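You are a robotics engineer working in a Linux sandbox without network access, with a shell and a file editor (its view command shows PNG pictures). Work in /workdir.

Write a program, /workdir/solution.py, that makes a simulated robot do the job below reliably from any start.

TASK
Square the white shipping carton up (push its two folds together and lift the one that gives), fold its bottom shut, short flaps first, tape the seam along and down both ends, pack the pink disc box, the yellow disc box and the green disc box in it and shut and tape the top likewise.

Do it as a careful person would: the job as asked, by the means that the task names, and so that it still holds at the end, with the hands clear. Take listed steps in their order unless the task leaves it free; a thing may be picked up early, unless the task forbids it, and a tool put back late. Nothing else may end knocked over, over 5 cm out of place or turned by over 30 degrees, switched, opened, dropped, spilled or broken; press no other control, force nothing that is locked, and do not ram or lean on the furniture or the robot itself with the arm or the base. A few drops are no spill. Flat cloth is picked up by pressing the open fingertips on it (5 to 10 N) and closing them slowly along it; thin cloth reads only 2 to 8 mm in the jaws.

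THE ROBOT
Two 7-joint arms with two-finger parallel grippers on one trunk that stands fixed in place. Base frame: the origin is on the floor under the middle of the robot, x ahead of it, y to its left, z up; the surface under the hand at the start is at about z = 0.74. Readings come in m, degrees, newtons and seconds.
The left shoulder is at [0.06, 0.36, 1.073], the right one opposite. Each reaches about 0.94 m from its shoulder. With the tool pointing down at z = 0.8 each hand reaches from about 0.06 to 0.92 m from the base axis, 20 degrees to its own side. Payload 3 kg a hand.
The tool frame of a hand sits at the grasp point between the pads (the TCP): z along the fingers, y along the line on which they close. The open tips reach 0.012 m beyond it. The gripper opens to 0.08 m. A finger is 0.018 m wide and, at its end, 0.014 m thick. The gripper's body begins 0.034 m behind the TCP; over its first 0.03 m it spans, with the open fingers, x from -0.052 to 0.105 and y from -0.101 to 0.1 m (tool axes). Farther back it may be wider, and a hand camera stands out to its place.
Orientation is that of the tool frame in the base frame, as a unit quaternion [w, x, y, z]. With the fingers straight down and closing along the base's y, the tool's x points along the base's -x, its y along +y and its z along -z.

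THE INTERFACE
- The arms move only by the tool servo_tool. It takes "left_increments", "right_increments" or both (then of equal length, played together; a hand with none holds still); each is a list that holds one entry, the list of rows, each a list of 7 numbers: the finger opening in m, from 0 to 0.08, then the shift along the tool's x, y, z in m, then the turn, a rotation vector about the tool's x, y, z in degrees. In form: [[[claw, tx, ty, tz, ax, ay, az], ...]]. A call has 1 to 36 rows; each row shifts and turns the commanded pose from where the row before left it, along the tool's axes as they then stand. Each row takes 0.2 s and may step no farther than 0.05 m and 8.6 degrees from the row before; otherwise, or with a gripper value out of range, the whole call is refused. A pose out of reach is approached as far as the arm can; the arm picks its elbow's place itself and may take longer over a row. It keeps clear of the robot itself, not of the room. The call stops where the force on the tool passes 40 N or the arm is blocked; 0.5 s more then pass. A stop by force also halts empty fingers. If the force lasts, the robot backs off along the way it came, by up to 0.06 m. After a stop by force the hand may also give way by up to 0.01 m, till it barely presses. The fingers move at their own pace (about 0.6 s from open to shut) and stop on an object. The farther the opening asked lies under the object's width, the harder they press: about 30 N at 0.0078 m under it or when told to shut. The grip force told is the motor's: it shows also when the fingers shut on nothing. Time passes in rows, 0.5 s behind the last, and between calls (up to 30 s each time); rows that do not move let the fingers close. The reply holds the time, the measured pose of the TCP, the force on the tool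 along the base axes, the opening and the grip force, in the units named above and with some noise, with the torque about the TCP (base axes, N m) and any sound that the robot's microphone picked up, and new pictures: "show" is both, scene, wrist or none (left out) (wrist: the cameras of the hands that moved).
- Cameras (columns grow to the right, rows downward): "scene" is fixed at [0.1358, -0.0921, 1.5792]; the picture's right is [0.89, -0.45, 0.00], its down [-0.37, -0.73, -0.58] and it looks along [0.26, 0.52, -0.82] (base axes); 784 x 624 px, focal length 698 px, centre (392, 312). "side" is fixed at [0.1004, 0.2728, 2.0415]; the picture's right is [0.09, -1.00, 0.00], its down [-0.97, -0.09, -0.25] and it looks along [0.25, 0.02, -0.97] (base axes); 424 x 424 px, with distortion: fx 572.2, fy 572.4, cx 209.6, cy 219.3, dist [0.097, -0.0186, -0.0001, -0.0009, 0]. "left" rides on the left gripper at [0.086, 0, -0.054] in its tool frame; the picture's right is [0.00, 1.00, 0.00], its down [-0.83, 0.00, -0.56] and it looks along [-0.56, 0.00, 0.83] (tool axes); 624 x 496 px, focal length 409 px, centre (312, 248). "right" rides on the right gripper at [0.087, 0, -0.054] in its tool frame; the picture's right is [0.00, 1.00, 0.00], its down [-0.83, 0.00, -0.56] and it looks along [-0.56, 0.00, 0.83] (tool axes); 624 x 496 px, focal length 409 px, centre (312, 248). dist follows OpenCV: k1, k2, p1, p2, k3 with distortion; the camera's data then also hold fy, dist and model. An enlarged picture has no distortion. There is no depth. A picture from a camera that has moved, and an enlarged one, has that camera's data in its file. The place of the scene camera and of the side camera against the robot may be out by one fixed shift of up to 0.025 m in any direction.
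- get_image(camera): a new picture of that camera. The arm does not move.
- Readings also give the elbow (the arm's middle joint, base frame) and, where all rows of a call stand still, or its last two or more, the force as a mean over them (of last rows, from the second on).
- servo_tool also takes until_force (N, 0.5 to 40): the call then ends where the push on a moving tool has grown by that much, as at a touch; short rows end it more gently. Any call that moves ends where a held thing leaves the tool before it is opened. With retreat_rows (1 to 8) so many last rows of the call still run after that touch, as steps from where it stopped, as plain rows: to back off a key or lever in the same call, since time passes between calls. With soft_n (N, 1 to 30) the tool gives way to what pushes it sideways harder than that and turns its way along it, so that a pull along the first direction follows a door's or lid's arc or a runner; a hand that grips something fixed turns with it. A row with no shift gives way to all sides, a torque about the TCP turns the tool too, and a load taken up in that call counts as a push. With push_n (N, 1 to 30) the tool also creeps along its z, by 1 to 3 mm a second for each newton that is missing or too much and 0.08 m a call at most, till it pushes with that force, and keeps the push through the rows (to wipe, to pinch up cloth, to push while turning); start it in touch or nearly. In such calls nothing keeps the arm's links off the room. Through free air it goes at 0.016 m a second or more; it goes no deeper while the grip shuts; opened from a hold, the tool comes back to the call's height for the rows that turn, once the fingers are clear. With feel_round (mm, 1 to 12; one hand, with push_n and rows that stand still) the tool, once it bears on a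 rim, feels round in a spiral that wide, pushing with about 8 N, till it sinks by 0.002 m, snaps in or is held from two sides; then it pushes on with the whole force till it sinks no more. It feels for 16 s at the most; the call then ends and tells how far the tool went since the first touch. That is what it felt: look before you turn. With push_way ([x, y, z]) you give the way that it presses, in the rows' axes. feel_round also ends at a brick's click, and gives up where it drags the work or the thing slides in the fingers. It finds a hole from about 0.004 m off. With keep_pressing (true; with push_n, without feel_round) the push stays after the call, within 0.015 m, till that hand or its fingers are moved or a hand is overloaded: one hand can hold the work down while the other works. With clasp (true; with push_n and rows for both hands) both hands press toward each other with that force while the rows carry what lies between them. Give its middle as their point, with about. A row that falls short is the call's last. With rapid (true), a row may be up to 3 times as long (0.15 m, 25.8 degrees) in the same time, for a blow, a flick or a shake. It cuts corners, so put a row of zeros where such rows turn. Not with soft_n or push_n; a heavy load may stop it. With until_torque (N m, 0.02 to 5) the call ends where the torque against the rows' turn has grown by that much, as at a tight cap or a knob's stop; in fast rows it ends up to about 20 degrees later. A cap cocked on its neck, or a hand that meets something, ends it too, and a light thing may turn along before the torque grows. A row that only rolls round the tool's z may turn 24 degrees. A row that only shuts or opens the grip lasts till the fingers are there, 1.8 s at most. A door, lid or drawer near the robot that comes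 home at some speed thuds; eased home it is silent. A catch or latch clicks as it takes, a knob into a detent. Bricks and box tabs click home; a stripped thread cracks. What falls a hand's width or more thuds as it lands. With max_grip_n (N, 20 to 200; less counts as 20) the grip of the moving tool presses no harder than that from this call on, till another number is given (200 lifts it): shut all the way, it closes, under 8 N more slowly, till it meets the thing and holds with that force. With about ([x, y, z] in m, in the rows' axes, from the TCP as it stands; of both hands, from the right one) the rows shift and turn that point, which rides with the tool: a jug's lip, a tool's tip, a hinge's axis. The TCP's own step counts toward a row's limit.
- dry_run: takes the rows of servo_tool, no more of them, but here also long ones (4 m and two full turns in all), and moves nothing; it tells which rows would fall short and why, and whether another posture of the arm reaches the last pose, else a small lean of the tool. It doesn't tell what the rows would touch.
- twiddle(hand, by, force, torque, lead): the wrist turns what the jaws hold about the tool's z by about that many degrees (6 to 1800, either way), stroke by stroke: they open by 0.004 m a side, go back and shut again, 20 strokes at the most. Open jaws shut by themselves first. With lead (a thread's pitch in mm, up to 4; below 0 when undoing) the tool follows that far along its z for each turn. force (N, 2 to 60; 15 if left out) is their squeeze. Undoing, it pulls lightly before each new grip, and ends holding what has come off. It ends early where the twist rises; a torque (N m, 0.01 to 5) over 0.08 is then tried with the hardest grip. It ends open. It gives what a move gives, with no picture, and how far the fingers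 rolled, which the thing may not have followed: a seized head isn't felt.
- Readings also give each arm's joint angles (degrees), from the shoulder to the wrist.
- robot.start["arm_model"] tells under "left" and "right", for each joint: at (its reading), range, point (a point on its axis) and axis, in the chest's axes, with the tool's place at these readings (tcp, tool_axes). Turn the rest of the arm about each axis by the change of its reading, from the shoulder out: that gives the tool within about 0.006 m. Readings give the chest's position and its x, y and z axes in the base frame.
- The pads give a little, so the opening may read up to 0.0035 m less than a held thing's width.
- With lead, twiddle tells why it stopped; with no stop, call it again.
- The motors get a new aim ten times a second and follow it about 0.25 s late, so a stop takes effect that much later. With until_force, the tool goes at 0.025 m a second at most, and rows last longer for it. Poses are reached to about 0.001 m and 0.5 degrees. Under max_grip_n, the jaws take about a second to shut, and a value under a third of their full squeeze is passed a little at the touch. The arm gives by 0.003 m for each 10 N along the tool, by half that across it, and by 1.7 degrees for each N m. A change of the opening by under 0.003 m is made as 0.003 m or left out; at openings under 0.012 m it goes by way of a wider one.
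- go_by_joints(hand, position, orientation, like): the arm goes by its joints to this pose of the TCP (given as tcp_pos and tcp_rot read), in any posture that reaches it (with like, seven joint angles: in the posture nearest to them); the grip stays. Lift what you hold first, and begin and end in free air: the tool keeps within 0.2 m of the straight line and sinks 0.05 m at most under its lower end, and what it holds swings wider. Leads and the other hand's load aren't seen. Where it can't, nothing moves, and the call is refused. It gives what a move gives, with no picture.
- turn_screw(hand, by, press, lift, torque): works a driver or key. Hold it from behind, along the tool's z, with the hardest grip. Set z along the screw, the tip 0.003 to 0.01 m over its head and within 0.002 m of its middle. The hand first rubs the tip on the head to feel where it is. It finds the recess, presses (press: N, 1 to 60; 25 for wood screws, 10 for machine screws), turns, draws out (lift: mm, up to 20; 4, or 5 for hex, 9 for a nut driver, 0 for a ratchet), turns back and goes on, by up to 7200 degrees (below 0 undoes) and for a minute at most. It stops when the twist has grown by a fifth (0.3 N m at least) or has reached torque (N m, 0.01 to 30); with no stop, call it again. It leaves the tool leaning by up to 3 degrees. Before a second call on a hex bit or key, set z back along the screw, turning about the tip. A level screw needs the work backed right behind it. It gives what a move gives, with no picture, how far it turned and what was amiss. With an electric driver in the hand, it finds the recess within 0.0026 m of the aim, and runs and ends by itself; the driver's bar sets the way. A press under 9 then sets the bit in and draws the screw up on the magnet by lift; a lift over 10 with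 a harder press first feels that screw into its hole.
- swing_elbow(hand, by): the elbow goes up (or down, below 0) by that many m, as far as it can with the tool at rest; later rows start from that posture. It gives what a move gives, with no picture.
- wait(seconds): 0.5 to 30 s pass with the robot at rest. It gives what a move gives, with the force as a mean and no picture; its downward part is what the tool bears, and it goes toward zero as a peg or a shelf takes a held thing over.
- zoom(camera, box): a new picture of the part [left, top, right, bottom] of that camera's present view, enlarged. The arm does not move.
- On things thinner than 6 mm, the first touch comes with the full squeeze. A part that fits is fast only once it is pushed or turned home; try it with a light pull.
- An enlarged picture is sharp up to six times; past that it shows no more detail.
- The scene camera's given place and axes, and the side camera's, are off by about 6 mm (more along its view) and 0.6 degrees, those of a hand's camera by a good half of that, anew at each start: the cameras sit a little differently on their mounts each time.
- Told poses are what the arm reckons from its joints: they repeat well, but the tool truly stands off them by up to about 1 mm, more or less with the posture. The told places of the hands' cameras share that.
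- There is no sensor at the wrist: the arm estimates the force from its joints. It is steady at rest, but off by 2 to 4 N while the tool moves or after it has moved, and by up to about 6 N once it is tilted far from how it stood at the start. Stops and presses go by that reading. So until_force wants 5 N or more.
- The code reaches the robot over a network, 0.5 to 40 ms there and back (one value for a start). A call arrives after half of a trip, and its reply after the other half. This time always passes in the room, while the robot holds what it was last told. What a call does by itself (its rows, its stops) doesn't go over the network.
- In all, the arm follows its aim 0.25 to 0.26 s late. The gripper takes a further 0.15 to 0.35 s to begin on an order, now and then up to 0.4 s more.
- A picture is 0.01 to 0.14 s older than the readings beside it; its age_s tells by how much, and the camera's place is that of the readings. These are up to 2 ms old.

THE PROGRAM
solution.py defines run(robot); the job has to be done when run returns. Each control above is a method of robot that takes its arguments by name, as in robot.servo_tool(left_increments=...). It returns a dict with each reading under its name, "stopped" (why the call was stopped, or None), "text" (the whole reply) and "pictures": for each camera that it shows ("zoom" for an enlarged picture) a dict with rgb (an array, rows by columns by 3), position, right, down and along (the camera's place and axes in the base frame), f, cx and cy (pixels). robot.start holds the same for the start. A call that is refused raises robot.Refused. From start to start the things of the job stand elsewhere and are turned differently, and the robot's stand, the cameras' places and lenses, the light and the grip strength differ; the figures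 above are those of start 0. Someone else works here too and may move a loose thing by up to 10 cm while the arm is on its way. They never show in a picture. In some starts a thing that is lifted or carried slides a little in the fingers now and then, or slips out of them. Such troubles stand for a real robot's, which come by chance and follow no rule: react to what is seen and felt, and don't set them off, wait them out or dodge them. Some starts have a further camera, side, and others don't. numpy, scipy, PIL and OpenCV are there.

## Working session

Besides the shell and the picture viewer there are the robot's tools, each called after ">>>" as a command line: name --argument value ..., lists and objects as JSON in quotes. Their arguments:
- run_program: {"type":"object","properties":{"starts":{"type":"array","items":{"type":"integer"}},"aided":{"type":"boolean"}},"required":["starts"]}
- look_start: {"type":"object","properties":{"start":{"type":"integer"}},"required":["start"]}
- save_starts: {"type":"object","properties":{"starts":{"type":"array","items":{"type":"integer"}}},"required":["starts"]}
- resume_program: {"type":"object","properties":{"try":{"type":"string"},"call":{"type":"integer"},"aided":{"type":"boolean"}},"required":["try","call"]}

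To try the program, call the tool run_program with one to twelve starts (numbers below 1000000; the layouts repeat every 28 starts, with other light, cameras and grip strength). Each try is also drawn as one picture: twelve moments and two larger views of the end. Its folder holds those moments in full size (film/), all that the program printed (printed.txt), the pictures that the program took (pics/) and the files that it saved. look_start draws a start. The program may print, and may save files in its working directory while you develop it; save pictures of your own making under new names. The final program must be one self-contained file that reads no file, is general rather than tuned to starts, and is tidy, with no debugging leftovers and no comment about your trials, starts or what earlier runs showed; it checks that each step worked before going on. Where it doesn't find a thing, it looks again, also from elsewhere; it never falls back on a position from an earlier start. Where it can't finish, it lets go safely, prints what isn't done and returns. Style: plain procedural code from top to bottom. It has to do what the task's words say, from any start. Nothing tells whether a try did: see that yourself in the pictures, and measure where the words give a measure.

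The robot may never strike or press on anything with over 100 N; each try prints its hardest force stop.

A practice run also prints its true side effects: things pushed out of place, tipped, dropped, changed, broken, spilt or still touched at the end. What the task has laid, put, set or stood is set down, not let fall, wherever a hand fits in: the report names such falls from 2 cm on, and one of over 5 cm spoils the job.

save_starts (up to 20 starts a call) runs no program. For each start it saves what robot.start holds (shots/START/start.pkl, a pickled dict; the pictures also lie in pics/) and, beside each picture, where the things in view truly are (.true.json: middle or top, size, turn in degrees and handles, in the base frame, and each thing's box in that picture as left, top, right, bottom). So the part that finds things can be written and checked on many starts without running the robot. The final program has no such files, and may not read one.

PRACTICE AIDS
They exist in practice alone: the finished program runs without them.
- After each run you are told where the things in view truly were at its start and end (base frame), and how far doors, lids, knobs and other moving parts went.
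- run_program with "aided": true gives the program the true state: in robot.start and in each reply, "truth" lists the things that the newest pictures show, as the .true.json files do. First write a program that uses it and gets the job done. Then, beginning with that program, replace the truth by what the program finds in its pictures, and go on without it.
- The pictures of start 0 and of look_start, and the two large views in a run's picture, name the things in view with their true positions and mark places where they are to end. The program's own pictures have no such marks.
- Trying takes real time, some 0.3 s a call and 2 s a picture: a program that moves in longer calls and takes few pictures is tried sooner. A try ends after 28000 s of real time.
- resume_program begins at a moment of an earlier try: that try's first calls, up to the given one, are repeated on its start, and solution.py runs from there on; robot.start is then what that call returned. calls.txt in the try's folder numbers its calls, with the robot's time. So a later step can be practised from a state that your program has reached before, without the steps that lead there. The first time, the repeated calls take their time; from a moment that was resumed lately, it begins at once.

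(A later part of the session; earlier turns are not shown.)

>>> run_program --starts '[111,112,113,114,115,116,117,118,119,120,121,122]'

```text
start 111: the program ran to its end; ended at 1100 s after 462 calls; force stops 0; side effects: none; picture: runs/120_start111/film.png
truly, at the start (base frame, m): disc box middle [0.356, 0.47, 0.778], turned -9.0 degrees; white shipping carton inside top [0.485, 0.364, 0.813], turned -101.0 degrees; disc box middle [0.326, 0.401, 0.778], turned -27.0 degrees; disc box middle [0.486, 0.531, 0.778], turned -111.0 degrees; white shipping carton right top flap middle [0.575, 0.172, 0.744], turned to -0.0 degrees (shut 90.0, open 0.0); white shipping carton back top flap middle [0.585, 0.201, 0.75], turned to 0.0 degrees (shut 90.0, open 0.0); white shipping carton right wall middle [0.495, 0.188, 0.744], turned to 2.0 degrees (shut 90.0, open 0.0); white shipping carton back wall middle [0.501, 0.218, 0.75], turned to 178.0 degrees (shut 90.0, open 0.0); leaflet middle [0.785, 0.239, 0.873], turned -93.0 degrees; white shipping carton right bottom flap middle [0.415, 0.205, 0.744], turned to -0.0 degrees (shut 90.0, open 0.0); white shipping carton back bottom flap middle [0.417, 0.235, 0.75], turned to 0.0 degrees (shut 90.0, open 0.0); white shipping carton front top flap middle [0.613, 0.338, 0.741], turned to 0.0 degrees (shut 90.0, open 0.0); white shipping carton left bottom flap middle [0.454, 0.401, 0.747], turned to 0.0 degrees (shut 90.0, open 0.0); white shipping carton left top flap middle [0.615, 0.368, 0.747], turned to 0.0 degrees (shut 90.0, open 0.0); white shipping carton front bottom flap middle [0.445, 0.372, 0.741], turned to 0.0 degrees (shut 90.0, open 0.0); red tape gun middle [0.557, -0.18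, 0.769], turned 3.0 degrees
truly, at the end (base frame, m): white shipping carton middle [0.493, 0.177, 0.791], turned 2.0 degrees; disc box middle [0.541, 0.131, 0.784], turned -178.0 degrees; white shipping carton inside top [0.495, 0.105, 0.747], turned 2.0 degrees; disc box middle [0.543, 0.079, 0.784], turned -178.0 degrees; disc box middle [0.448, 0.13, 0.784], turned 1.0 degrees; white shipping carton back top flap middle [0.496, 0.069, 0.841], turned to 90.1 degrees (shut 90.0, open 0.0); white shipping carton left top flap middle [0.429, 0.103, 0.838], turned to 90.0 degrees (shut 90.0, open 0.0); white shipping carton front top flap middle [0.494, 0.141, 0.841], turned to 90.3 degrees (shut 90.0, open 0.0); white shipping carton back wall middle [0.497, 0.034, 0.791], turned to 90.2 degrees (shut 90.0, open 0.0); white shipping carton right top flap middle [0.561, 0.107, 0.838], turned to 90.0 degrees (shut 90.0, open 0.0); white shipping carton left wall middle [0.393, 0.102, 0.791], turned to 89.8 degrees (shut 90.0, open 0.0)
truly, parts that move: white shipping carton right top flap turns from 90 (shut) to 0 (open) degrees: -0 at the start, -0 to 101.8 on the way, 90 at the end; white shipping carton back top flap turns from 90 (shut) to 0 (open) degrees: 0 at the start, -106.5 to 90.3 on the way, 90.1 at the end; white shipping carton right wall turns from 90 (shut) to 0 (open) degrees: 2 at the start, 2 to 130.9 on the way, 89.8 at the end; white shipping carton back wall turns from 90 (shut) to 0 (open) degrees: 178 at the start, 49.1 to 178 on the way, 90.2 at the end; white shipping carton right bottom flap turns from 90 (shut) to 0 (open) degrees: -0 at the start, -0 to 108 on the way, 89.7 at the end; white shipping carton back bottom flap turns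 from 90 (shut) to 0 (open) degrees: 0 at the start, -1.8 to 90.4 on the way, 90 at the end; white shipping carton front top flap turns from 90 (shut) to 0 (open) degrees: 0 at the start, -109 to 90.3 on the way, 90.3 at the end; white shipping carton left bottom flap turns from 90 (shut) to 0 (open) degrees: 0 at the start, 0 to 107.2 on the way, 89.7 at the end
Trouble while trying to pack the yellow box: a move was stopped: stopped in row 5 (left hand): the held thing left the tool; the commanded pose is now the measured one.
It has not worked to pack the yellow box.
Trouble while trying to tape the top: a move was stopped: stopped in row 28 (right hand): the held thing left the tool; the commanded pose is now the measured one.
The carton is packed and taped.

start 112: the program ran to its end; ended at 1018 s after 413 calls; force stops 0; side effects: none; picture: runs/120_start112/film.png
truly, at the start (base frame, m): white shipping carton middle [0.442, 0.258, 0.741], turned -80.0 degrees; disc box middle [0.413, 0.495, 0.778], turned -157.0 degrees; white shipping carton inside top [0.398, 0.251, 0.813], turned -80.0 degrees; disc box middle [0.524, 0.452, 0.778], turned 118.0 degrees; disc box middle [0.592, 0.554, 0.778], turned 82.0 degrees; white shipping carton back wall middle [0.466, 0.12, 0.75], turned to 178.0 degrees (shut 90.0, open 0.0); white shipping carton right wall middle [0.471, 0.091, 0.744], turned to 2.0 degrees (shut 90.0, open 0.0); white shipping carton back top flap middle [0.55, 0.135, 0.75], turned to 0.0 degrees (shut 90.0, open 0.0); white shipping carton back bottom flap middle [0.382, 0.106, 0.75], turned to 0.0 degrees (shut 90.0, open 0.0); white shipping carton left wall middle [0.437, 0.288, 0.747], turned to 2.0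 degrees (shut 90.0, open 0.0); white shipping carton right top flap middle [0.552, 0.105, 0.744], turned to -0.0 degrees (shut 90.0, open 0.0); white shipping carton right bottom flap middle [0.39, 0.077, 0.744], turned to -0.0 degrees (shut 90.0, open 0.0); white shipping carton left bottom flap middle [0.356, 0.274, 0.747], turned to 0.0 degrees (shut 90.0, open 0.0); white shipping carton left top flap middle [0.517, 0.302, 0.747], turned to 0.0 degrees (shut 90.0, open 0.0); red tape gun middle [0.47, -0.081, 0.769], turned -4.0 degrees; white shipping carton front bottom flap middle [0.358, 0.244, 0.741], turned to 0.0 degrees (shut 90.0, open 0.0)
truly, at the end (base frame, m): white shipping carton middle [0.446, 0.215, 0.791], turned -1.0 degrees; disc box middle [0.496, 0.169, 0.784], turned 178.0 degrees; white shipping carton inside top [0.444, 0.143, 0.747], turned -1.0 degrees; white shipping carton back top flap middle [0.444, 0.107, 0.841], turned to 90.1 degrees (shut 90.0, open 0.0); white shipping carton front top flap middle [0.445, 0.179, 0.841], turned to 90.3 degrees (shut 90.0, open 0.0); white shipping carton left top flap middle [0.378, 0.145, 0.838], turned to 90.0 degrees (shut 90.0, open 0.0); white shipping carton back wall middle [0.443, 0.072, 0.791], turned to 90.2 degrees (shut 90.0, open 0.0); white shipping carton right top flap middle [0.51, 0.142, 0.838], turned to 90.0 degrees (shut 90.0, open 0.0)
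truly, parts that move: white shipping carton back wall turns from 90 (shut) to 0 (open) degrees: 178 at the start, 48.9 to 178 on the way, 90.2 at the end; white shipping carton right wall turns from 90 (shut) to 0 (open) degrees: 2 at the start, 2 to 131.1 on the way, 89.8 at the end; white shipping carton back top flap turns from 90 (shut) to 0 (open) degrees: 0 at the start, -107.1 to 90.4 on the way, 90.1 at the end; white shipping carton back bottom flap turns from 90 (shut) to 0 (open) degrees: 0 at the start, -1.8 to 90.3 on the way, 90.1 at the end; white shipping carton left wall turns from 90 (shut) to 0 (open) degrees: 2 at the start, 2 to 131.1 on the way, 89.8 at the end; white shipping carton right top flap turns from 90 (shut) to 0 (open) degrees: -0 at the start, -0 to 101.8 on the way, 90 at the end; white shipping carton right bottom flap turns from 90 (shut) to 0 (open) degrees: -0 at the start, -0 to 107.8 on the way, 89.7 at the end; white shipping carton left bottom flap turns from 90 (shut) to 0 (open) degrees: 0 at the start, 0 to 108.2 on the way, 89.7 at the end
The carton is packed and taped.

start 113: the program ran to its end; ended at 1162 s after 464 calls; force stops 0; side effects: none; picture: runs/120_start113/film.png
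truly, at the start (base frame, m): white shipping carton middle [0.634, 0.234, 0.741], turned -99.0 degrees; disc box middle [0.47, 0.375, 0.778], turned 111.0 degrees; white shipping carton inside top [0.59, 0.241, 0.813], turned -99.0 degrees; disc box middle [0.609, 0.514, 0.778], turned -98.0 degrees; disc box middle [0.548, 0.405, 0.778], turned 112.0 degrees; white shipping carton right bottom flap middle [0.527, 0.078, 0.744], turned to -0.0 degrees (shut 90.0, open 0.0); white shipping carton back bottom flap middle [0.528, 0.109, 0.75], turned to 0.0 degrees (shut 90.0, open 0.0); white shipping carton right wall middle [0.608, 0.066, 0.744], turned to 2.0 degrees (shut 90.0, open 0.0); white shipping carton left bottom flap middle [0.557, 0.276, 0.747], turned to 0.0 degrees (shut 90.0, open 0.0); white shipping carton back wall middle [0.613, 0.096, 0.75], turned to 178.0 degrees (shut 90.0, open 0.0); white shipping carton front bottom flap middle [0.549, 0.247, 0.741], turned to 0.0 degrees (shut 90.0, open 0.0); white shipping carton right top flap middle [0.689, 0.054, 0.744], turned to -0.0 degrees (shut 90.0, open 0.0); white shipping carton back top flap middle [0.697, 0.083, 0.75], turned to 0.0 degrees (shut 90.0, open 0.0); white shipping carton left wall middle [0.638, 0.264, 0.747], turned to 2.0 degrees (shut 90.0, open 0.0); red tape gun middle [0.688, -0.159, 0.769], turned -5.0 degrees
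truly, at the end (base frame, m): white shipping carton middle [0.554, 0.175, 0.791], turned -1.0 degrees; disc box middle [0.602, 0.128, 0.784], turned -180.0 degrees; white shipping carton inside top [0.553, 0.104, 0.747], turned -1.0 degrees; disc box middle [0.605, 0.074, 0.784], turned 180.0 degrees; disc box middle [0.507, 0.128, 0.784], turned 2.0 degrees; white shipping carton back top flap middle [0.553, 0.068, 0.841], turned to 90.1 degrees (shut 90.0, open 0.0); white shipping carton left top flap middle [0.487, 0.104, 0.838], turned to 90.0 degrees (shut 90.0, open 0.0); white shipping carton front top flap middle [0.554, 0.14, 0.841], turned to 90.3 degrees (shut 90.0, open 0.0); white shipping carton back wall middle [0.553, 0.032, 0.791], turned to 90.1 degrees (shut 90.0, open 0.0); white shipping carton right top flap middle [0.619, 0.103, 0.838], turned to 90.0 degrees (shut 90.0, open 0.0); white shipping carton left wall middle [0.452, 0.105, 0.791], turned to 89.9 degrees (shut 90.0, open 0.0)
truly, parts that move: white shipping carton right bottom flap turns from 90 (shut) to 0 (open) degrees: -0 at the start, -0 to 104.2 on the way, 89.7 at the end; white shipping carton back bottom flap turns from 90 (shut) to 0 (open) degrees: 0 at the start, -1.8 to 90.3 on the way, 90 at the end; white shipping carton right wall turns from 90 (shut) to 0 (open) degrees: 2 at the start, 2 to 131.8 on the way, 89.9 at the end; white shipping carton left bottom flap turns from 90 (shut) to 0 (open) degrees: 0 at the start, 0 to 112.9 on the way, 89.7 at the end; white shipping carton back wall turns from 90 (shut) to 0 (open) degrees: 178 at the start, 48.2 to 178 on the way, 90.1 at the end; white shipping carton front bottom flap turns from 90 (shut) to 0 (open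) degrees: 0 at the start, -1.5 to 90.3 on the way, 90 at the end; white shipping carton right top flap turns from 90 (shut) to 0 (open) degrees: -0 at the start, -0 to 101.8 on the way, 90 at the end; white shipping carton back top flap turns from 90 (shut) to 0 (open) degrees: 0 at the start, -106.5 to 90.3 on the way, 90.1 at the end
Trouble while trying to tape the bottom: a move was stopped: stopped in row 26 (right hand): the held thing left the tool; the commanded pose is now the measured one.
Trouble while trying to put the tape gun back: the tape gun is not where it was.
The carton is packed and taped.

start 114: the program ran to its end; ended at 1012 s after 405 calls; force stops 0; side effects: none; picture: runs/120_start114/film.png
truly, at the start (base frame, m): white shipping carton middle [0.553, 0.167, 0.741], turned -88.0 degrees; disc box middle [0.604, 0.334, 0.778], turned 118.0 degrees; white shipping carton inside top [0.508, 0.165, 0.813], turned -88.0 degrees; disc box middle [0.476, 0.361, 0.778], turned 31.0 degrees; disc box middle [0.737, 0.425, 0.778], turned 119.0 degrees; white shipping carton back wall middle [0.558, 0.027, 0.75], turned to 178.0 degrees (shut 90.0, open 0.0); white shipping carton back top flap middle [0.643, 0.03, 0.75], turned to 0.0 degrees (shut 90.0, open 0.0); white shipping carton right wall middle [0.559, -0.003, 0.744], turned to 2.0 degrees (shut 90.0, open 0.0); white shipping carton right top flap middle [0.641, 0.0, 0.744], turned to -0.0 degrees (shut 90.0, open 0.0); white shipping carton back bottom flap middle [0.473, 0.024, 0.75], turned to 0.0 degrees (shut 90.0, open 0.0); white shipping carton right bottom flap middle [0.477, -0.006, 0.744], turned to -0.0 degrees (shut 90.0, open 0.0);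 red tape gun middle [0.659, -0.159, 0.769], turned 31.0 degrees; white shipping carton front top flap middle [0.638, 0.17, 0.741], turned to 0.0 degrees (shut 90.0, open 0.0); white shipping carton left wall middle [0.552, 0.197, 0.747], turned to 2.0 degrees (shut 90.0, open 0.0); white shipping carton left top flap middle [0.634, 0.2, 0.747], turned to 0.0 degrees (shut 90.0, open 0.0); white shipping carton front bottom flap middle [0.468, 0.164, 0.741], turned to 0.0 degrees (shut 90.0, open 0.0)
truly, at the end (base frame, m): white shipping carton middle [0.552, 0.164, 0.791], turned -1.0 degrees; disc box middle [0.597, 0.121, 0.784], turned 180.0 degrees; white shipping carton inside top [0.552, 0.093, 0.747], turned -1.0 degrees; disc box middle [0.599, 0.064, 0.784], turned 179.0 degrees; disc box middle [0.506, 0.119, 0.784], turned -179.0 degrees; white shipping carton back top flap middle [0.551, 0.057, 0.841], turned to 90.1 degrees (shut 90.0, open 0.0); white shipping carton left top flap middle [0.486, 0.093, 0.838], turned to 90.0 degrees (shut 90.0, open 0.0); white shipping carton front top flap middle [0.552, 0.129, 0.841], turned to 90.3 degrees (shut 90.0, open 0.0); white shipping carton back wall middle [0.551, 0.021, 0.791], turned to 90.2 degrees (shut 90.0, open 0.0); white shipping carton right top flap middle [0.618, 0.092, 0.838], turned to 90.0 degrees (shut 90.0, open 0.0); white shipping carton left wall middle [0.45, 0.094, 0.791], turned to 89.8 degrees (shut 90.0, open 0.0)
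truly, parts that move: white shipping carton back wall turns from 90 (shut) to 0 (open) degrees: 178 at the start, 49.2 to 178 on the way, 90.2 at the end; white shipping carton back top flap turns from 90 (shut) to 0 (open) degrees: 0 at the start, -106.5 to 90.4 on the way, 90.1 at the end; white shipping carton right wall turns from 90 (shut) to 0 (open) degrees: 2 at the start, 2 to 130.8 on the way, 89.8 at the end; white shipping carton right top flap turns from 90 (shut) to 0 (open) degrees: -0 at the start, -0 to 101.5 on the way, 90 at the end; white shipping carton back bottom flap turns from 90 (shut) to 0 (open) degrees: 0 at the start, -1.7 to 90.3 on the way, 90 at the end; white shipping carton right bottom flap turns from 90 (shut) to 0 (open) degrees: -0 at the start, -0 to 106.4 on the way, 89.7 at the end; white shipping carton front top flap turns from 90 (shut) to 0 (open) degrees: 0 at the start, -107 to 90.3 on the way, 90.3 at the end; white shipping carton left wall turns from 90 (shut) to 0 (open) degrees: 2 at the start, 2 to 130.8 on the way, 89.8 at the end
The carton is packed and taped.

start 115: the program ran to its end; ended at 1058 s after 433 calls; force stops 0; side effects: none; picture: runs/120_start115/film.png
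truly, at the start (base frame, m): white shipping carton middle [0.543, 0.175, 0.741], turned -128.0 degrees; disc box middle [0.402, 0.461, 0.778], turned 150.0 degrees; white shipping carton inside top [0.508, 0.202, 0.813], turned -128.0 degrees; disc box middle [0.524, 0.417, 0.778], turned -158.0 degrees; disc box middle [0.633, 0.428, 0.778], turned 103.0 degrees; white shipping carton back wall middle [0.458, 0.064, 0.75], turned to 178.0 degrees (shut 90.0, open 0.0); white shipping carton right wall middle [0.439, 0.04, 0.744], turned to 2.0 degrees (shut 90.0, open 0.0); white shipping carton back bottom flap middle [0.39, 0.116, 0.75], turned to 0.0 degrees (shut 90.0, open 0.0); white shipping carton right bottom flap middle [0.374, 0.09, 0.744], turned to -0.0 degrees (shut 90.0, open 0.0); white shipping carton back top flap middle [0.526, 0.012, 0.75], turned to 0.0 degrees (shut 90.0, open 0.0); white shipping carton right top flap middle [0.505, -0.01, 0.744], turned to -0.0 degrees (shut 90.0, open 0.0); white shipping carton front bottom flap middle [0.475, 0.227, 0.741], turned to 0.0 degrees (shut 90.0, open 0.0); white shipping carton left wall middle [0.561, 0.199, 0.747], turned to 2.0 degrees (shut 90.0, open 0.0); white shipping carton left bottom flap middle [0.496, 0.249, 0.747], turned to 0.0 degrees (shut 90.0, open 0.0); white shipping carton front top flap middle [0.611, 0.123, 0.741], turned to 0.0 degrees (shut 90.0, open 0.0); white shipping carton left top flap middle [0.627, 0.149, 0.747], turned to 0.0 degrees (shut 90.0, open 0.0)
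truly, at the end (base frame, m): white shipping carton middle [0.507, 0.162, 0.791], turned 6.0 degrees; disc box middle [0.557, 0.124, 0.784], turned 5.0 degrees; white shipping carton inside top [0.513, 0.091, 0.747], turned 6.0 degrees; disc box middle [0.561, 0.068, 0.784], turned 5.0 degrees; disc box middle [0.465, 0.113, 0.784], turned -175.0 degrees; white shipping carton back top flap middle [0.517, 0.055, 0.841], turned to 90.1 degrees (shut 90.0, open 0.0); white shipping carton left top flap middle [0.448, 0.085, 0.838], turned to 90.0 degrees (shut 90.0, open 0.0); white shipping carton front top flap middle [0.51, 0.127, 0.841], turned to 90.3 degrees (shut 90.0, open 0.0); white shipping carton back wall middle [0.521, 0.02, 0.791], turned to 90.2 degrees (shut 90.0, open 0.0); white shipping carton right top flap middle [0.579, 0.097, 0.838], turned to 90.0 degrees (shut 90.0, open 0.0); white shipping carton left wall middle [0.412, 0.081, 0.791], turned to 89.8 degrees (shut 90.0, open 0.0)
truly, parts that move: white shipping carton back wall turns from 90 (shut) to 0 (open) degrees: 178 at the start, 48.6 to 178 on the way, 90.2 at the end; white shipping carton right wall turns from 90 (shut) to 0 (open) degrees: 2 at the start, 2 to 131.4 on the way, 89.8 at the end; white shipping carton back bottom flap turns from 90 (shut) to 0 (open) degrees: 0 at the start, -1.5 to 90.3 on the way, 90 at the end; white shipping carton right bottom flap turns from 90 (shut) to 0 (open) degrees: -0 at the start, -0 to 109.7 on the way, 89.7 at the end; white shipping carton back top flap turns from 90 (shut) to 0 (open) degrees: 0 at the start, -108.7 to 90.3 on the way, 90.1 at the end; white shipping carton right top flap turns from 90 (shut) to 0 (open) degrees: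 -0 at the start, -0 to 101.1 on the way, 90 at the end; white shipping carton front bottom flap turns from 90 (shut) to 0 (open) degrees: 0 at the start, -1.5 to 90.3 on the way, 90 at the end; white shipping carton left wall turns from 90 (shut) to 0 (open) degrees: 2 at the start, 2 to 131.4 on the way, 89.8 at the end
The carton is packed and taped.

start 116: the program ran to its end; ended at 1106 s after 456 calls; force stops 0; side effects: none; picture: runs/120_start116/film.png
truly, at the start (base frame, m): white shipping carton middle [0.632, 0.17, 0.741], turned -165.0 degrees; disc box middle [0.506, 0.516, 0.778], turned 111.0 degrees; white shipping carton inside top [0.62, 0.213, 0.813], turned -165.0 degrees; disc box middle [0.417, 0.399, 0.778], turned -114.0 degrees; disc box middle [0.689, 0.491, 0.778], turned 152.0 degrees; white shipping carton right top flap middle [0.489, 0.047, 0.744], turned to -0.0 degrees (shut 90.0, open 0.0); white shipping carton back top flap middle [0.519, 0.051, 0.75], turned to 0.0 degrees (shut 90.0, open 0.0); white shipping carton right wall middle [0.467, 0.126, 0.744], turned to 2.0 degrees (shut 90.0, open 0.0); white shipping carton back wall middle [0.497, 0.134, 0.75], turned to 178.0 degrees (shut 90.0, open 0.0); white shipping carton right bottom flap middle [0.446, 0.206, 0.744], turned to -0.0 degrees (shut 90.0, open 0.0); white shipping carton back bottom flap middle [0.475, 0.217, 0.75], turned to 0.0 degrees (shut 90.0, open 0.0); white shipping carton front bottom flap middle [0.61, 0.253, 0.741], turned to 0.0 degrees (shut 90.0, open 0.0); white shipping carton left bottom flap middle [0.64, 0.257, 0.747], turned to 0.0 degrees (shut 90.0, open 0.0); red tape gun middle [0.589, -0.136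, 0.769], turned 10.0 degrees; white shipping carton front top flap middle [0.654, 0.088, 0.741], turned to 0.0 degrees (shut 90.0, open 0.0); white shipping carton left top flap middle [0.682, 0.099, 0.747], turned to 0.0 degrees (shut 90.0, open 0.0)
truly, at the end (base frame, m): white shipping carton middle [0.518, 0.174, 0.791], turned 1.0 degrees; disc box middle [0.567, 0.132, 0.784], turned 0.0 degrees; white shipping carton inside top [0.519, 0.103, 0.747], turned 1.0 degrees; disc box middle [0.569, 0.075, 0.784], turned 1.0 degrees; disc box middle [0.474, 0.129, 0.784], turned 1.0 degrees; white shipping carton back top flap middle [0.52, 0.066, 0.841], turned to 90.1 degrees (shut 90.0, open 0.0); white shipping carton left top flap middle [0.453, 0.101, 0.838], turned to 90.0 degrees (shut 90.0, open 0.0); white shipping carton front top flap middle [0.519, 0.139, 0.841], turned to 90.3 degrees (shut 90.0, open 0.0); white shipping carton back wall middle [0.521, 0.031, 0.791], turned to 90.2 degrees (shut 90.0, open 0.0); white shipping carton right top flap middle [0.586, 0.104, 0.838], turned to 90.0 degrees (shut 90.0, open 0.0); white shipping carton left wall middle [0.418, 0.101, 0.791], turned to 89.8 degrees (shut 90.0, open 0.0)
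truly, parts that move: white shipping carton right top flap turns from 90 (shut) to 0 (open) degrees: -0 at the start, -0 to 101.8 on the way, 90 at the end; white shipping carton back top flap turns from 90 (shut) to 0 (open) degrees: 0 at the start, -107.3 to 90.3 on the way, 90.1 at the end; white shipping carton right wall turns from 90 (shut) to 0 (open) degrees: 2 at the start, 2 to 131.7 on the way, 89.8 at the end; white shipping carton back wall turns from 90 (shut) to 0 (open) degrees: 178 at the start, 48.3 to 178 on the way, 90.2 at the end; white shipping carton right bottom flap turns from 90 (shut) to 0 (open) degrees: -0 at the start, -0 to 108.7 on the way, 89.7 at the end; white shipping carton back bottom flap turns from 90 (shut) to 0 (open) degrees: 0 at the start, -1.7 to 90.3 on the way, 90 at the end; white shipping carton front bottom flap turns from 90 (shut) to 0 (open) degrees: 0 at the start, -1.5 to 90.3 on the way, 90 at the end; white shipping carton left bottom flap turns from 90 (shut) to 0 (open) degrees: 0 at the start, 0 to 106.3 on the way, 89.7 at the end
The carton is packed and taped.

start 117: the program ran to its end; ended at 1080 s after 459 calls; force stops 0; side effects: none; picture: runs/120_start117/film.png
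truly, at the start (base frame, m): white shipping carton middle [0.45, 0.295, 0.741], turned -58.0 degrees; disc box middle [0.44, 0.49, 0.778], turned -171.0 degrees; white shipping carton inside top [0.412, 0.272, 0.813], turned -58.0 degrees; disc box middle [0.562, 0.467, 0.778], turned -57.0 degrees; disc box middle [0.529, 0.583, 0.778], turned -122.0 degrees; white shipping carton back bottom flap middle [0.452, 0.131, 0.75], turned to 0.0 degrees (shut 90.0, open 0.0); white shipping carton right bottom flap middle [0.47, 0.107, 0.744], turned to -0.0 degrees (shut 90.0, open 0.0); white shipping carton back wall middle [0.524, 0.176, 0.75], turned to 178.0 degrees (shut 90.0, open 0.0); white shipping carton right wall middle [0.54, 0.151, 0.744], turned to 2.0 degrees (shut 90.0, open 0.0); white shipping carton left top flap middle [0.504, 0.364, 0.747], turned to 0.0 degrees (shut 90.0, open 0.0); white shipping carton left wall middle [0.434, 0.321, 0.747], turned to 2.0 degrees (shut 90.0, open 0.0); white shipping carton front bottom flap middle [0.378, 0.25, 0.741], turned to 0.0 degrees (shut 90.0, open 0.0); white shipping carton front top flap middle [0.523, 0.34, 0.741], turned to 0.0 degrees (shut 90.0, open 0.0); white shipping carton left bottom flap middle [0.365, 0.277, 0.747], turned to 0.0 degrees (shut 90.0, open 0.0); red tape gun middle [0.615, -0.109, 0.769], turned 6.0 degrees; white shipping carton right top flap middle [0.61, 0.194, 0.744], turned to -0.0 degrees (shut 90.0, open 0.0)
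truly, at the end (base frame, m): white shipping carton middle [0.494, 0.167, 0.791], turned 2.0 degrees; disc box middle [0.544, 0.126, 0.784], turned 2.0 degrees; white shipping carton inside top [0.496, 0.096, 0.747], turned 2.0 degrees; disc box middle [0.543, 0.069, 0.784], turned 2.0 degrees; disc box middle [0.452, 0.12, 0.784], turned 2.0 degrees; white shipping carton back top flap middle [0.498, 0.06, 0.841], turned to 90.1 degrees (shut 90.0, open 0.0); white shipping carton left top flap middle [0.43, 0.093, 0.838], turned to 90.0 degrees (shut 90.0, open 0.0); white shipping carton front top flap middle [0.495, 0.132, 0.841], turned to 90.3 degrees (shut 90.0, open 0.0); white shipping carton right top flap middle [0.562, 0.098, 0.838], turned to 90.0 degrees (shut 90.0, open 0.0); white shipping carton back wall middle [0.499, 0.024, 0.791], turned to 90.1 degrees (shut 90.0, open 0.0); white shipping carton left wall middle [0.395, 0.092, 0.791], turned to 89.9 degrees (shut 90.0, open 0.0)
truly, parts that move: white shipping carton back bottom flap turns from 90 (shut) to 0 (open) degrees: 0 at the start, -1.7 to 90.3 on the way, 90 at the end; white shipping carton right bottom flap turns from 90 (shut) to 0 (open) degrees: -0 at the start, -0 to 110.1 on the way, 89.7 at the end; white shipping carton back wall turns from 90 (shut) to 0 (open) degrees: 178 at the start, 48.7 to 178 on the way, 90.1 at the end; white shipping carton right wall turns from 90 (shut) to 0 (open) degrees: 2 at the start, 2 to 131.3 on the way, 89.9 at the end; white shipping carton left top flap turns from 90 (shut) to 0 (open) degrees: 0 at the start, 0 to 99 on the way, 90 at the end; white shipping carton left wall turns from 90 (shut) to 0 (open) degrees: 2 at the start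, 2 to 131.3 on the way, 89.9 at the end; white shipping carton front bottom flap turns from 90 (shut) to 0 (open) degrees: 0 at the start, -1.5 to 90.3 on the way, 90 at the end; white shipping carton front top flap turns from 90 (shut) to 0 (open) degrees: 0 at the start, -106 to 90.3 on the way, 90.3 at the end
The carton is packed and taped.

start 118: the program ran to its end; ended at 1072 s after 428 calls; force stops 0; side effects: none; picture: runs/120_start118/film.png
truly, at the start (base frame, m): white shipping carton middle [0.515, 0.25, 0.741], turned -8.0 degrees; disc box middle [0.685, 0.446, 0.778], turned -130.0 degrees; white shipping carton inside top [0.509, 0.206, 0.813], turned -8.0 degrees; disc box middle [0.575, 0.428, 0.778], turned -130.0 degrees; disc box middle [0.475, 0.501, 0.778], turned -166.0 degrees; white shipping carton left bottom flap middle [0.473, 0.174, 0.747], turned to 0.0 degrees (shut 90.0, open 0.0); white shipping carton front bottom flap middle [0.503, 0.166, 0.741], turned to 0.0 degrees (shut 90.0, open 0.0); white shipping carton back bottom flap middle [0.641, 0.146, 0.75], turned to 0.0 degrees (shut 90.0, open 0.0); white shipping carton left wall middle [0.485, 0.255, 0.747], turned to 2.0 degrees (shut 90.0, open 0.0); white shipping carton right bottom flap middle [0.672, 0.145, 0.744], turned to -0.0 degrees (shut 90.0, open 0.0); red tape gun middle [0.626, -0.116, 0.769], turned 23.0 degrees; white shipping carton back wall middle [0.653, 0.23, 0.75], turned to 178.0 degrees (shut 90.0, open 0.0); white shipping carton left top flap middle [0.497, 0.336, 0.747], turned to 0.0 degrees (shut 90.0, open 0.0); white shipping carton front top flap middle [0.527, 0.335, 0.742], turned to 0.0 degrees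 (shut 90.0, open 0.0); white shipping carton back top flap middle [0.666, 0.315, 0.75], turned to 0.0 degrees (shut 90.0, open 0.0)
truly, at the end (base frame, m): white shipping carton middle [0.519, 0.195, 0.791], turned 0.0 degrees; disc box middle [0.562, 0.151, 0.784], turned 0.0 degrees; white shipping carton inside top [0.519, 0.123, 0.747], turned 0.0 degrees; disc box middle [0.568, 0.093, 0.784], turned -1.0 degrees; white shipping carton back top flap middle [0.519, 0.087, 0.841], turned to 90.1 degrees (shut 90.0, open 0.0); white shipping carton left top flap middle [0.453, 0.122, 0.838], turned to 90.0 degrees (shut 90.0, open 0.0); white shipping carton front top flap middle [0.519, 0.159, 0.841], turned to 90.3 degrees (shut 90.0, open 0.0); white shipping carton back wall middle [0.52, 0.051, 0.791], turned to 90.2 degrees (shut 90.0, open 0.0); white shipping carton right top flap middle [0.585, 0.123, 0.838], turned to 90.0 degrees (shut 90.0, open 0.0); white shipping carton left wall middle [0.417, 0.122, 0.791], turned to 89.8 degrees (shut 90.0, open 0.0)
truly, parts that move: white shipping carton left bottom flap turns from 90 (shut) to 0 (open) degrees: 0 at the start, 0 to 106.3 on the way, 89.7 at the end; white shipping carton front bottom flap turns from 90 (shut) to 0 (open) degrees: 0 at the start, -1.5 to 90.3 on the way, 90 at the end; white shipping carton back bottom flap turns from 90 (shut) to 0 (open) degrees: 0 at the start, -1.5 to 90.4 on the way, 90 at the end; white shipping carton left wall turns from 90 (shut) to 0 (open) degrees: 2 at the start, 2 to 131.3 on the way, 89.8 at the end; white shipping carton right bottom flap turns from 90 (shut) to 0 (open) degrees: -0 at the start, -0 to 110 on the way, 89.7 at the end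; white shipping carton back wall turns from 90 (shut) to 0 (open) degrees: 178 at the start, 48.7 to 178 on the way, 90.2 at the end; white shipping carton left top flap turns from 90 (shut) to 0 (open) degrees: 0 at the start, 0 to 101.5 on the way, 90 at the end; white shipping carton front top flap turns from 90 (shut) to 0 (open) degrees: 0 at the start, -108.2 to 90.3 on the way, 90.3 at the end
The carton is packed and taped.

start 119: the program ran to its end; ended at 1083 s after 459 calls; force stops 0; side effects: none; picture: runs/120_start119/film.png
truly, at the start (base frame, m): white shipping carton middle [0.517, 0.202, 0.741], turned -111.0 degrees; disc box middle [0.455, 0.417, 0.778], turned -142.0 degrees; white shipping carton inside top [0.475, 0.218, 0.813], turned -111.0 degrees; disc box middle [0.604, 0.479, 0.778], turned 47.0 degrees; disc box middle [0.446, 0.505, 0.778], turned 14.0 degrees; white shipping carton back wall middle [0.466, 0.072, 0.75], turned to 178.0 degrees (shut 90.0, open 0.0); white shipping carton right wall middle [0.455, 0.043, 0.744], turned to 2.0 degrees (shut 90.0, open 0.0); white shipping carton back top flap middle [0.546, 0.041, 0.75], turned to 0.0 degrees (shut 90.0, open 0.0); white shipping carton right top flap middle [0.532, 0.014, 0.744], turned to -0.0 degrees (shut 90.0, open 0.0); white shipping carton back bottom flap middle [0.386, 0.102, 0.75], turned to 0.0 degrees (shut 90.0, open 0.0); white shipping carton right bottom flap middle [0.379, 0.073, 0.744], turned to -0.0 degrees (shut 90.0, open 0.0); white shipping carton front top flap middle [0.596, 0.171, 0.741], turned to 0.0 degrees (shut 90.0, open 0.0); white shipping carton left wall middle [0.527, 0.23, 0.747], turned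 to 2.0 degrees (shut 90.0, open 0.0); white shipping carton left top flap middle [0.604, 0.201, 0.747], turned to 0.0 degrees (shut 90.0, open 0.0); white shipping carton front bottom flap middle [0.437, 0.233, 0.741], turned to 0.0 degrees (shut 90.0, open 0.0); white shipping carton left bottom flap middle [0.451, 0.26, 0.747], turned to 0.0 degrees (shut 90.0, open 0.0)
truly, at the end (base frame, m): white shipping carton middle [0.498, 0.171, 0.86], turned -173.0 degrees; disc box middle [0.455, 0.417, 0.778], turned -142.0 degrees; white shipping carton inside top [0.506, 0.1, 0.905], turned -173.0 degrees; disc box middle [0.604, 0.479, 0.778], turned 47.0 degrees; disc box middle [0.446, 0.505, 0.778], turned 14.0 degrees; white shipping carton front bottom flap middle [0.502, 0.136, 0.91], turned to 90.3 degrees (shut 90.0, open 0.0); white shipping carton right bottom flap middle [0.438, 0.09, 0.907], turned to 90.0 degrees (shut 90.0, open 0.0); white shipping carton back bottom flap middle [0.504, 0.064, 0.91], turned to 90.1 degrees (shut 90.0, open 0.0); white shipping carton back wall middle [0.509, 0.029, 0.86], turned to 92.7 degrees (shut 90.0, open 0.0); white shipping carton left bottom flap middle [0.569, 0.11, 0.907], turned to 90.0 degrees (shut 90.0, open 0.0); white shipping carton right wall middle [0.402, 0.088, 0.86], turned to 87.3 degrees (shut 90.0, open 0.0); white shipping carton left wall middle [0.604, 0.112, 0.86], turned to 87.3 degrees (shut 90.0, open 0.0)
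truly, parts that move: white shipping carton back wall turns from 90 (shut) to 0 (open) degrees: 178 at the start, 59.5 to 178 on the way, 92.7 at the end; white shipping carton right wall turns from 90 (shut) to 0 (open) degrees: 2 at the start, 2 to 120.5 on the way, 87.3 at the end; white shipping carton back top flap turns from 90 (shut) to 0 (open) degrees: 0 at the start, -0.6 to 2.2 on the way, 0.2 at the end; white shipping carton right top flap turns from 90 (shut) to 0 (open) degrees: -0 at the start, -0 to 0.9 on the way, 0.5 at the end; white shipping carton back bottom flap turns from 90 (shut) to 0 (open) degrees: 0 at the start, -1.7 to 90.3 on the way, 90.1 at the end; white shipping carton right bottom flap turns from 90 (shut) to 0 (open) degrees: -0 at the start, -0 to 101.9 on the way, 90 at the end; white shipping carton front top flap turns from 90 (shut) to 0 (open) degrees: 0 at the start, 0 to 2.6 on the way, 2 at the end; white shipping carton left wall turns from 90 (shut) to 0 (open) degrees: 2 at the start, 2 to 120.5 on the way, 87.3 at the end
Trouble while trying to tape the bottom: a move was stopped: stopped in row 13 (right hand): the held thing left the tool; the commanded pose is now the measured one.
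It has not worked to tape the bottom.
It has not worked to tape the bottom.
It has not worked to tape the bottom.
It has not worked to tape the bottom.
It has not worked to tape the bottom.
Not done: tape the bottom; put the tape gun back; lay the carton down; stand it upright; spread the long top flaps; pack the pink box; pack the yellow box; pack the green box; fold the short top flaps; fold the long top flaps; tape the top; put the tape gun back.

start 120: the program ran to its end; ended at 2152 s after 900 calls; force stops 0; side effects: none; picture: runs/120_start120/film.png
truly, at the start (base frame, m): white shipping carton middle [0.673, -0.295, 0.741], turned -132.0 degrees; disc box middle [0.757, -0.081, 0.778], turned 158.0 degrees; white shipping carton inside top [0.64, -0.265, 0.813], turned -132.0 degrees; disc box middle [0.874, -0.2, 0.778], turned 93.0 degrees; disc box middle [0.912, -0.094, 0.778], turned -53.0 degrees; white shipping carton back bottom flap middle [0.516, -0.342, 0.75], turned to 0.0 degrees (shut 90.0, open 0.0); white shipping carton right bottom flap middle [0.499, -0.366, 0.744], turned to -0.0 degrees (shut 90.0, open 0.0); white shipping carton back wall middle [0.58, -0.399, 0.75], turned to 178.0 degrees (shut 90.0, open 0.0); white shipping carton right wall middle [0.559, -0.422, 0.744], turned to 2.0 degrees (shut 90.0, open 0.0); white shipping carton front bottom flap middle [0.61, -0.238, 0.741], turned to 0.0 degrees (shut 90.0, open 0.0); white shipping carton left bottom flap middle [0.633, -0.218, 0.747], turned to 0.0 degrees (shut 90.0, open 0.0); white shipping carton left wall middle [0.694, -0.273, 0.747], turned to 2.0 degrees (shut 90.0, open 0.0); white shipping carton back top flap middle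 [0.643, -0.456, 0.75], turned to 0.0 degrees (shut 90.0, open 0.0); white shipping carton right top flap middle [0.62, -0.476, 0.744], turned to -0.0 degrees (shut 90.0, open 0.0); white shipping carton front top flap middle [0.737, -0.353, 0.741], turned to 0.0 degrees (shut 90.0, open 0.0); white shipping carton left top flap middle [0.754, -0.328, 0.747], turned to 0.0 degrees (shut 90.0, open 0.0)
truly, at the end (base frame, m): white shipping carton middle [0.643, -0.189, 0.791], turned -12.0 degrees; disc box middle [0.682, -0.244, 0.784], turned -13.0 degrees; white shipping carton inside top [0.628, -0.259, 0.747], turned -12.0 degrees; disc box middle [0.671, -0.297, 0.784], turned -13.0 degrees; disc box middle [0.585, -0.224, 0.784], turned 168.0 degrees; white shipping carton front top flap middle [0.635, -0.224, 0.841], turned to 90.2 degrees (shut 90.0, open 0.0); white shipping carton left top flap middle [0.566, -0.245, 0.838], turned to 89.8 degrees (shut 90.0, open 0.0); white shipping carton back top flap middle [0.626, -0.296, 0.841], turned to 90.0 degrees (shut 90.0, open 0.0); white shipping carton right top flap middle [0.695, -0.275, 0.838], turned to 89.8 degrees (shut 90.0, open 0.0); white shipping carton left wall middle [0.531, -0.239, 0.791], turned to 87.3 degrees (shut 90.0, open 0.0)
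truly, parts that move: white shipping carton back bottom flap turns from 90 (shut) to 0 (open) degrees: 0 at the start, -1.9 to 90.3 on the way, 90 at the end; white shipping carton right bottom flap turns from 90 (shut) to 0 (open) degrees: -0 at the start, -0 to 105.4 on the way, 89.7 at the end; white shipping carton back wall turns from 90 (shut) to 0 (open) degrees: 178 at the start, 49 to 178 on the way, 92.7 at the end; white shipping carton right wall turns from 90 (shut) to 0 (open) degrees: 2 at the start, 2 to 131 on the way, 87.3 at the end; white shipping carton front bottom flap turns from 90 (shut) to 0 (open) degrees: 0 at the start, -1.5 to 90.1 on the way, 90 at the end; white shipping carton left bottom flap turns from 90 (shut) to 0 (open) degrees: 0 at the start, 0 to 106.5 on the way, 89.7 at the end; white shipping carton left wall turns from 90 (shut) to 0 (open) degrees: 2 at the start, 2 to 131 on the way, 87.3 at the end; white shipping carton back top flap turns from 90 (shut) to 0 (open) degrees: 0 at the start, -109.4 to 90.3 on the way, 90 at the end
It has not worked to tape the bottom.
It has not worked to tape the top.
It has not worked to tape the top.
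It has not worked to tape the top.
It has not worked to tape the top.
It has not worked to tape the top.
Not done: tape the top; put the tape gun back.

start 121: the program ran to its end; ended at 1127 s after 471 calls; force stops 0; side effects: none; picture: runs/120_start121/film.png
truly, at the start (base frame, m): disc box middle [0.487, 0.357, 0.778], turned 166.0 degrees; white shipping carton inside top [0.646, 0.227, 0.813], turned -149.0 degrees; disc box middle [0.608, 0.516, 0.778], turned -154.0 degrees; disc box middle [0.692, 0.418, 0.778], turned 119.0 degrees; red tape gun middle [0.611, -0.092, 0.769], turned 2.0 degrees; white shipping carton back top flap middle [0.594, 0.044, 0.75], turned to 0.0 degrees (shut 90.0, open 0.0); white shipping carton right top flap middle [0.566, 0.031, 0.744], turned to -0.0 degrees (shut 90.0, open 0.0); white shipping carton back wall middle [0.549, 0.117, 0.75], turned to 178.0 degrees (shut 90.0, open 0.0); white shipping carton right bottom flap middle [0.481, 0.171, 0.744], turned to -0.0 degrees (shut 90.0, open 0.0); white shipping carton back bottom flap middle [0.505, 0.189, 0.75], turned to 0.0 degrees (shut 90.0, open 0.0); white shipping carton front top flap middle [0.713, 0.116, 0.741], turned to 0.0 degrees (shut 90.0, open 0.0); white shipping carton left top flap middle [0.737, 0.135, 0.747], turned to 0.0 degrees (shut 90.0, open 0.0); white shipping carton left wall middle [0.695, 0.205, 0.747], turned to 2.0 degrees (shut 90.0, open 0.0); white shipping carton front bottom flap middle [0.624, 0.262, 0.741], turned to 0.0 degrees (shut 90.0, open 0.0)
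truly, at the end (base frame, m): white shipping carton middle [0.511, 0.212, 0.791], turned 2.0 degrees; disc box middle [0.556, 0.171, 0.784], turned -178.0 degrees; white shipping carton inside top [0.513, 0.14, 0.747], turned 2.0 degrees; disc box middle [0.56, 0.116, 0.784], turned -178.0 degrees; disc box middle [0.466, 0.164, 0.784], turned 2.0 degrees; white shipping carton front top flap middle [0.512, 0.176, 0.841], turned to 90.3 degrees (shut 90.0, open 0.0); white shipping carton left top flap middle [0.447, 0.138, 0.838], turned to 90.0 degrees (shut 90.0, open 0.0); white shipping carton back top flap middle [0.514, 0.104, 0.841], turned to 90.1 degrees (shut 90.0, open 0.0); white shipping carton right top flap middle [0.579, 0.142, 0.838], turned to 90.0 degrees (shut 90.0, open 0.0); white shipping carton back wall middle [0.515, 0.069, 0.791], turned to 90.1 degrees (shut 90.0, open 0.0)
truly, parts that move: white shipping carton back top flap turns from 90 (shut) to 0 (open) degrees: 0 at the start, -106.5 to 90.3 on the way, 90.1 at the end; white shipping carton right top flap turns from 90 (shut) to 0 (open) degrees: -0 at the start, -0 to 101.8 on the way, 90 at the end; white shipping carton back wall turns from 90 (shut) to 0 (open) degrees: 178 at the start, 49.9 to 178 on the way, 90.1 at the end; white shipping carton right bottom flap turns from 90 (shut) to 0 (open) degrees: -0 at the start, -0 to 106.3 on the way, 89.7 at the end; white shipping carton back bottom flap turns from 90 (shut) to 0 (open) degrees: 0 at the start, -1.8 to 90.3 on the way, 90 at the end; white shipping carton front top flap turns from 90 (shut) to 0 (open) degrees: 0 at the start, -105.8 to 90.3 on the way, 90.3 at the end; white shipping carton left top flap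 turns from 90 (shut) to 0 (open) degrees: 0 at the start, 0 to 99.6 on the way, 90 at the end; white shipping carton left wall turns from 90 (shut) to 0 (open) degrees: 2 at the start, 2 to 130.1 on the way, 89.9 at the end
The carton is packed and taped.

start 122: the program ran to its end; ended at 1092 s after 445 calls; force stops 0; side effects: none; picture: runs/120_start122/film.png
truly, at the start (base frame, m): white shipping carton middle [0.729, 0.163, 0.741], turned -108.0 degrees; disc box middle [0.528, 0.449, 0.778], turned -24.0 degrees; white shipping carton inside top [0.686, 0.176, 0.813], turned -108.0 degrees; disc box middle [0.52, 0.247, 0.778], turned -56.0 degrees; disc box middle [0.635, 0.448, 0.778], turned -62.0 degrees; red tape gun middle [0.616, -0.162, 0.769], turned 17.0 degrees; white shipping carton right wall middle [0.677, 0.001, 0.744], turned to 2.0 degrees (shut 90.0, open 0.0); white shipping carton back wall middle [0.686, 0.03, 0.75], turned to 178.0 degrees (shut 90.0, open 0.0); white shipping carton right bottom flap middle [0.599, 0.026, 0.744], turned to -0.0 degrees (shut 90.0, open 0.0); white shipping carton back bottom flap middle [0.605, 0.055, 0.75], turned to 0.0 degrees (shut 90.0, open 0.0); white shipping carton right top flap middle [0.755, -0.024, 0.744], turned to -0.0 degrees (shut 90.0, open 0.0); white shipping carton back top flap middle [0.768, 0.004, 0.75], turned to 0.0 degrees (shut 90.0, open 0.0); white shipping carton front bottom flap middle [0.647, 0.189, 0.741], turned to 0.0 degrees (shut 90.0, open 0.0); white shipping carton left wall middle [0.738, 0.192, 0.747], turned to 2.0 degrees (shut 90.0, open 0.0); white shipping carton front top flap middle [0.81, 0.137, 0.741], turned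 to 0.0 degrees (shut 90.0, open 0.0); white shipping carton left bottom flap middle [0.659, 0.216, 0.747], turned to 0.0 degrees (shut 90.0, open 0.0)
truly, at the end (base frame, m): white shipping carton middle [0.588, 0.168, 0.791], turned 2.0 degrees; disc box middle [0.637, 0.127, 0.784], turned 2.0 degrees; white shipping carton inside top [0.59, 0.097, 0.747], turned 2.0 degrees; disc box middle [0.64, 0.069, 0.784], turned 2.0 degrees; disc box middle [0.542, 0.122, 0.784], turned 2.0 degrees; white shipping carton back top flap middle [0.592, 0.06, 0.841], turned to 90.1 degrees (shut 90.0, open 0.0); white shipping carton left top flap middle [0.525, 0.094, 0.838], turned to 90.0 degrees (shut 90.0, open 0.0); white shipping carton front top flap middle [0.589, 0.133, 0.841], turned to 90.3 degrees (shut 90.0, open 0.0); white shipping carton back wall middle [0.593, 0.025, 0.791], turned to 90.2 degrees (shut 90.0, open 0.0); white shipping carton right top flap middle [0.657, 0.099, 0.838], turned to 90.0 degrees (shut 90.0, open 0.0); white shipping carton left wall middle [0.489, 0.093, 0.791], turned to 89.8 degrees (shut 90.0, open 0.0)
truly, parts that move: white shipping carton right wall turns from 90 (shut) to 0 (open) degrees: 2 at the start, 2 to 131.2 on the way, 89.8 at the end; white shipping carton back wall turns from 90 (shut) to 0 (open) degrees: 178 at the start, 48.8 to 178 on the way, 90.2 at the end; white shipping carton right bottom flap turns from 90 (shut) to 0 (open) degrees: -0 at the start, -0 to 107.2 on the way, 89.7 at the end; white shipping carton back bottom flap turns from 90 (shut) to 0 (open) degrees: 0 at the start, -1.6 to 90.4 on the way, 90 at the end; white shipping carton right top flap turns from 90 (shut) to 0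 (open) degrees: -0 at the start, -0 to 101.6 on the way, 90 at the end; white shipping carton back top flap turns from 90 (shut) to 0 (open) degrees: 0 at the start, -107.3 to 90.3 on the way, 90.1 at the end; white shipping carton front bottom flap turns from 90 (shut) to 0 (open) degrees: 0 at the start, -1.5 to 90.3 on the way, 90 at the end; white shipping carton left wall turns from 90 (shut) to 0 (open) degrees: 2 at the start, 2 to 131.2 on the way, 89.8 at the end
The carton is packed and taped.
```

```bash
cd /workdir; ls runs/120_start119/pics/*.png | xargs -n1 basename | tr '\n' ' '; echo; ls runs/120_start120/pics/*.png | xargs -n1 basename | tail -60 | tr '\n' ' '; echo; grep -c . runs/120_start119/calls.txt; sed -n '100,112p' runs/120_start119/calls.txt | cut -c1-200; cat mont.py
```

```text
000_left.png 000_right.png 000_scene.png 000_side.png 001_left.png 002_right.png 003_scene.png 008_left.png 009_right.png 013_left.png 014_right.png 028_left.png 029_right.png 033_left.png 034_right.png 048_left.png 049_right.png 056_left.png 057_right.png 078_left.png 079_right.png 084_left.png 085_right.png 098_left.png 099_right.png 105_left.png 106_right.png 118_left.png 119_right.png 125_left.png 126_right.png 142_left.png 143_right.png 144_left.png 145_right.png 150_left.png 154_right.png 175_left.png 176_right.png 179_right.png 181_right.png 183_right.png 199_left.png 200_right.png 206_left.png 210_right.png 270_left.png 271_right.png 275_left.png 276_left.png 277_right.png 283_left.png 287_right.png 346_left.png 347_right.png 350_left.png 351_left.png 352_right.png 357_left.png 362_right.png 422_left.png 423_right.png 426_left.png 427_left.png 428_right.png 433_left.png 437_right.png 495_left.png 496_right.png 499_left.png 
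457_right.png 459_right.png 466_left.png 475_left.png 476_right.png 481_right.png 484_right.png 486_right.png 491_right.png 494_right.png 510_right.png 513_right.png 517_right.png 520_right.png 529_left.png 537_left.png 538_right.png 543_left.png 544_right.png 555_left.png 556_right.png 560_left.png 561_right.png 579_left.png 580_right.png 581_left.png 582_right.png 588_left.png 592_right.png 650_left.png 651_right.png 654_right.png 655_left.png 656_right.png 662_left.png 666_right.png 725_left.png 726_right.png 730_right.png 731_left.png 732_right.png 738_left.png 742_right.png 801_left.png 802_right.png 805_right.png 806_left.png 807_right.png 813_left.png 817_right.png 870_left.png 871_right.png 875_right.png 876_left.png 877_right.png 884_left.png 888_right.png 946_left.png 947_right.png 951_right.png 
459
100 271.6 s servo_tool
101 273.2 s servo_tool
102 273.2 s get_image
103 273.2 s get_image
104 275.3 s servo_tool
105 278.2 s servo_tool
106 285.7 s servo_tool
107 289.1 s servo_tool
108 296.6 s servo_tool
109 297.7 s servo_tool
110 318.2 s wait
111 320.7 s servo_tool
112 321.9 s servo_tool
import sys, cv2, numpy as np
def mont(paths, out, cols=4, w=480, labels=None):
    ims=[]
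    for i,p in enumerate(paths):
        im=cv2.imread(p) if isinstance(p,str) else p
        if im is None: im=np.zeros((100,100,3),np.uint8)
        h=int(im.shape[0]*w/im.shape[1])
        im=cv2.resize(im,(w,h),interpolation=cv2.INTER_AREA)
        lab=labels[i] if labels else (p.split('/')[-1] if isinstance(p,str) else str(i))
        cv2.putText(im,lab,(4,16),cv2.FONT_HERSHEY_SIMPLEX,0.5,(0,255,255),1,cv2.LINE_AA)
        ims.append(im)
    H=max(i.shape[0] for i in ims)
    ims=[np.pad(i,((0,H-i.shape[0]),(0,0),(0,0))) for i in ims]
    while len(ims)%cols: ims.append(np.zeros_like(ims[0]))
    cv2.imwrite(out,np.vstack([np.hstack(ims[r:r+cols]) for r in range(0,len(ims),cols)]))
if __name__=='__main__':
    mont(sys.argv[4:],sys.argv[1],int(sys.argv[2]),int(sys.argv[3]))
```

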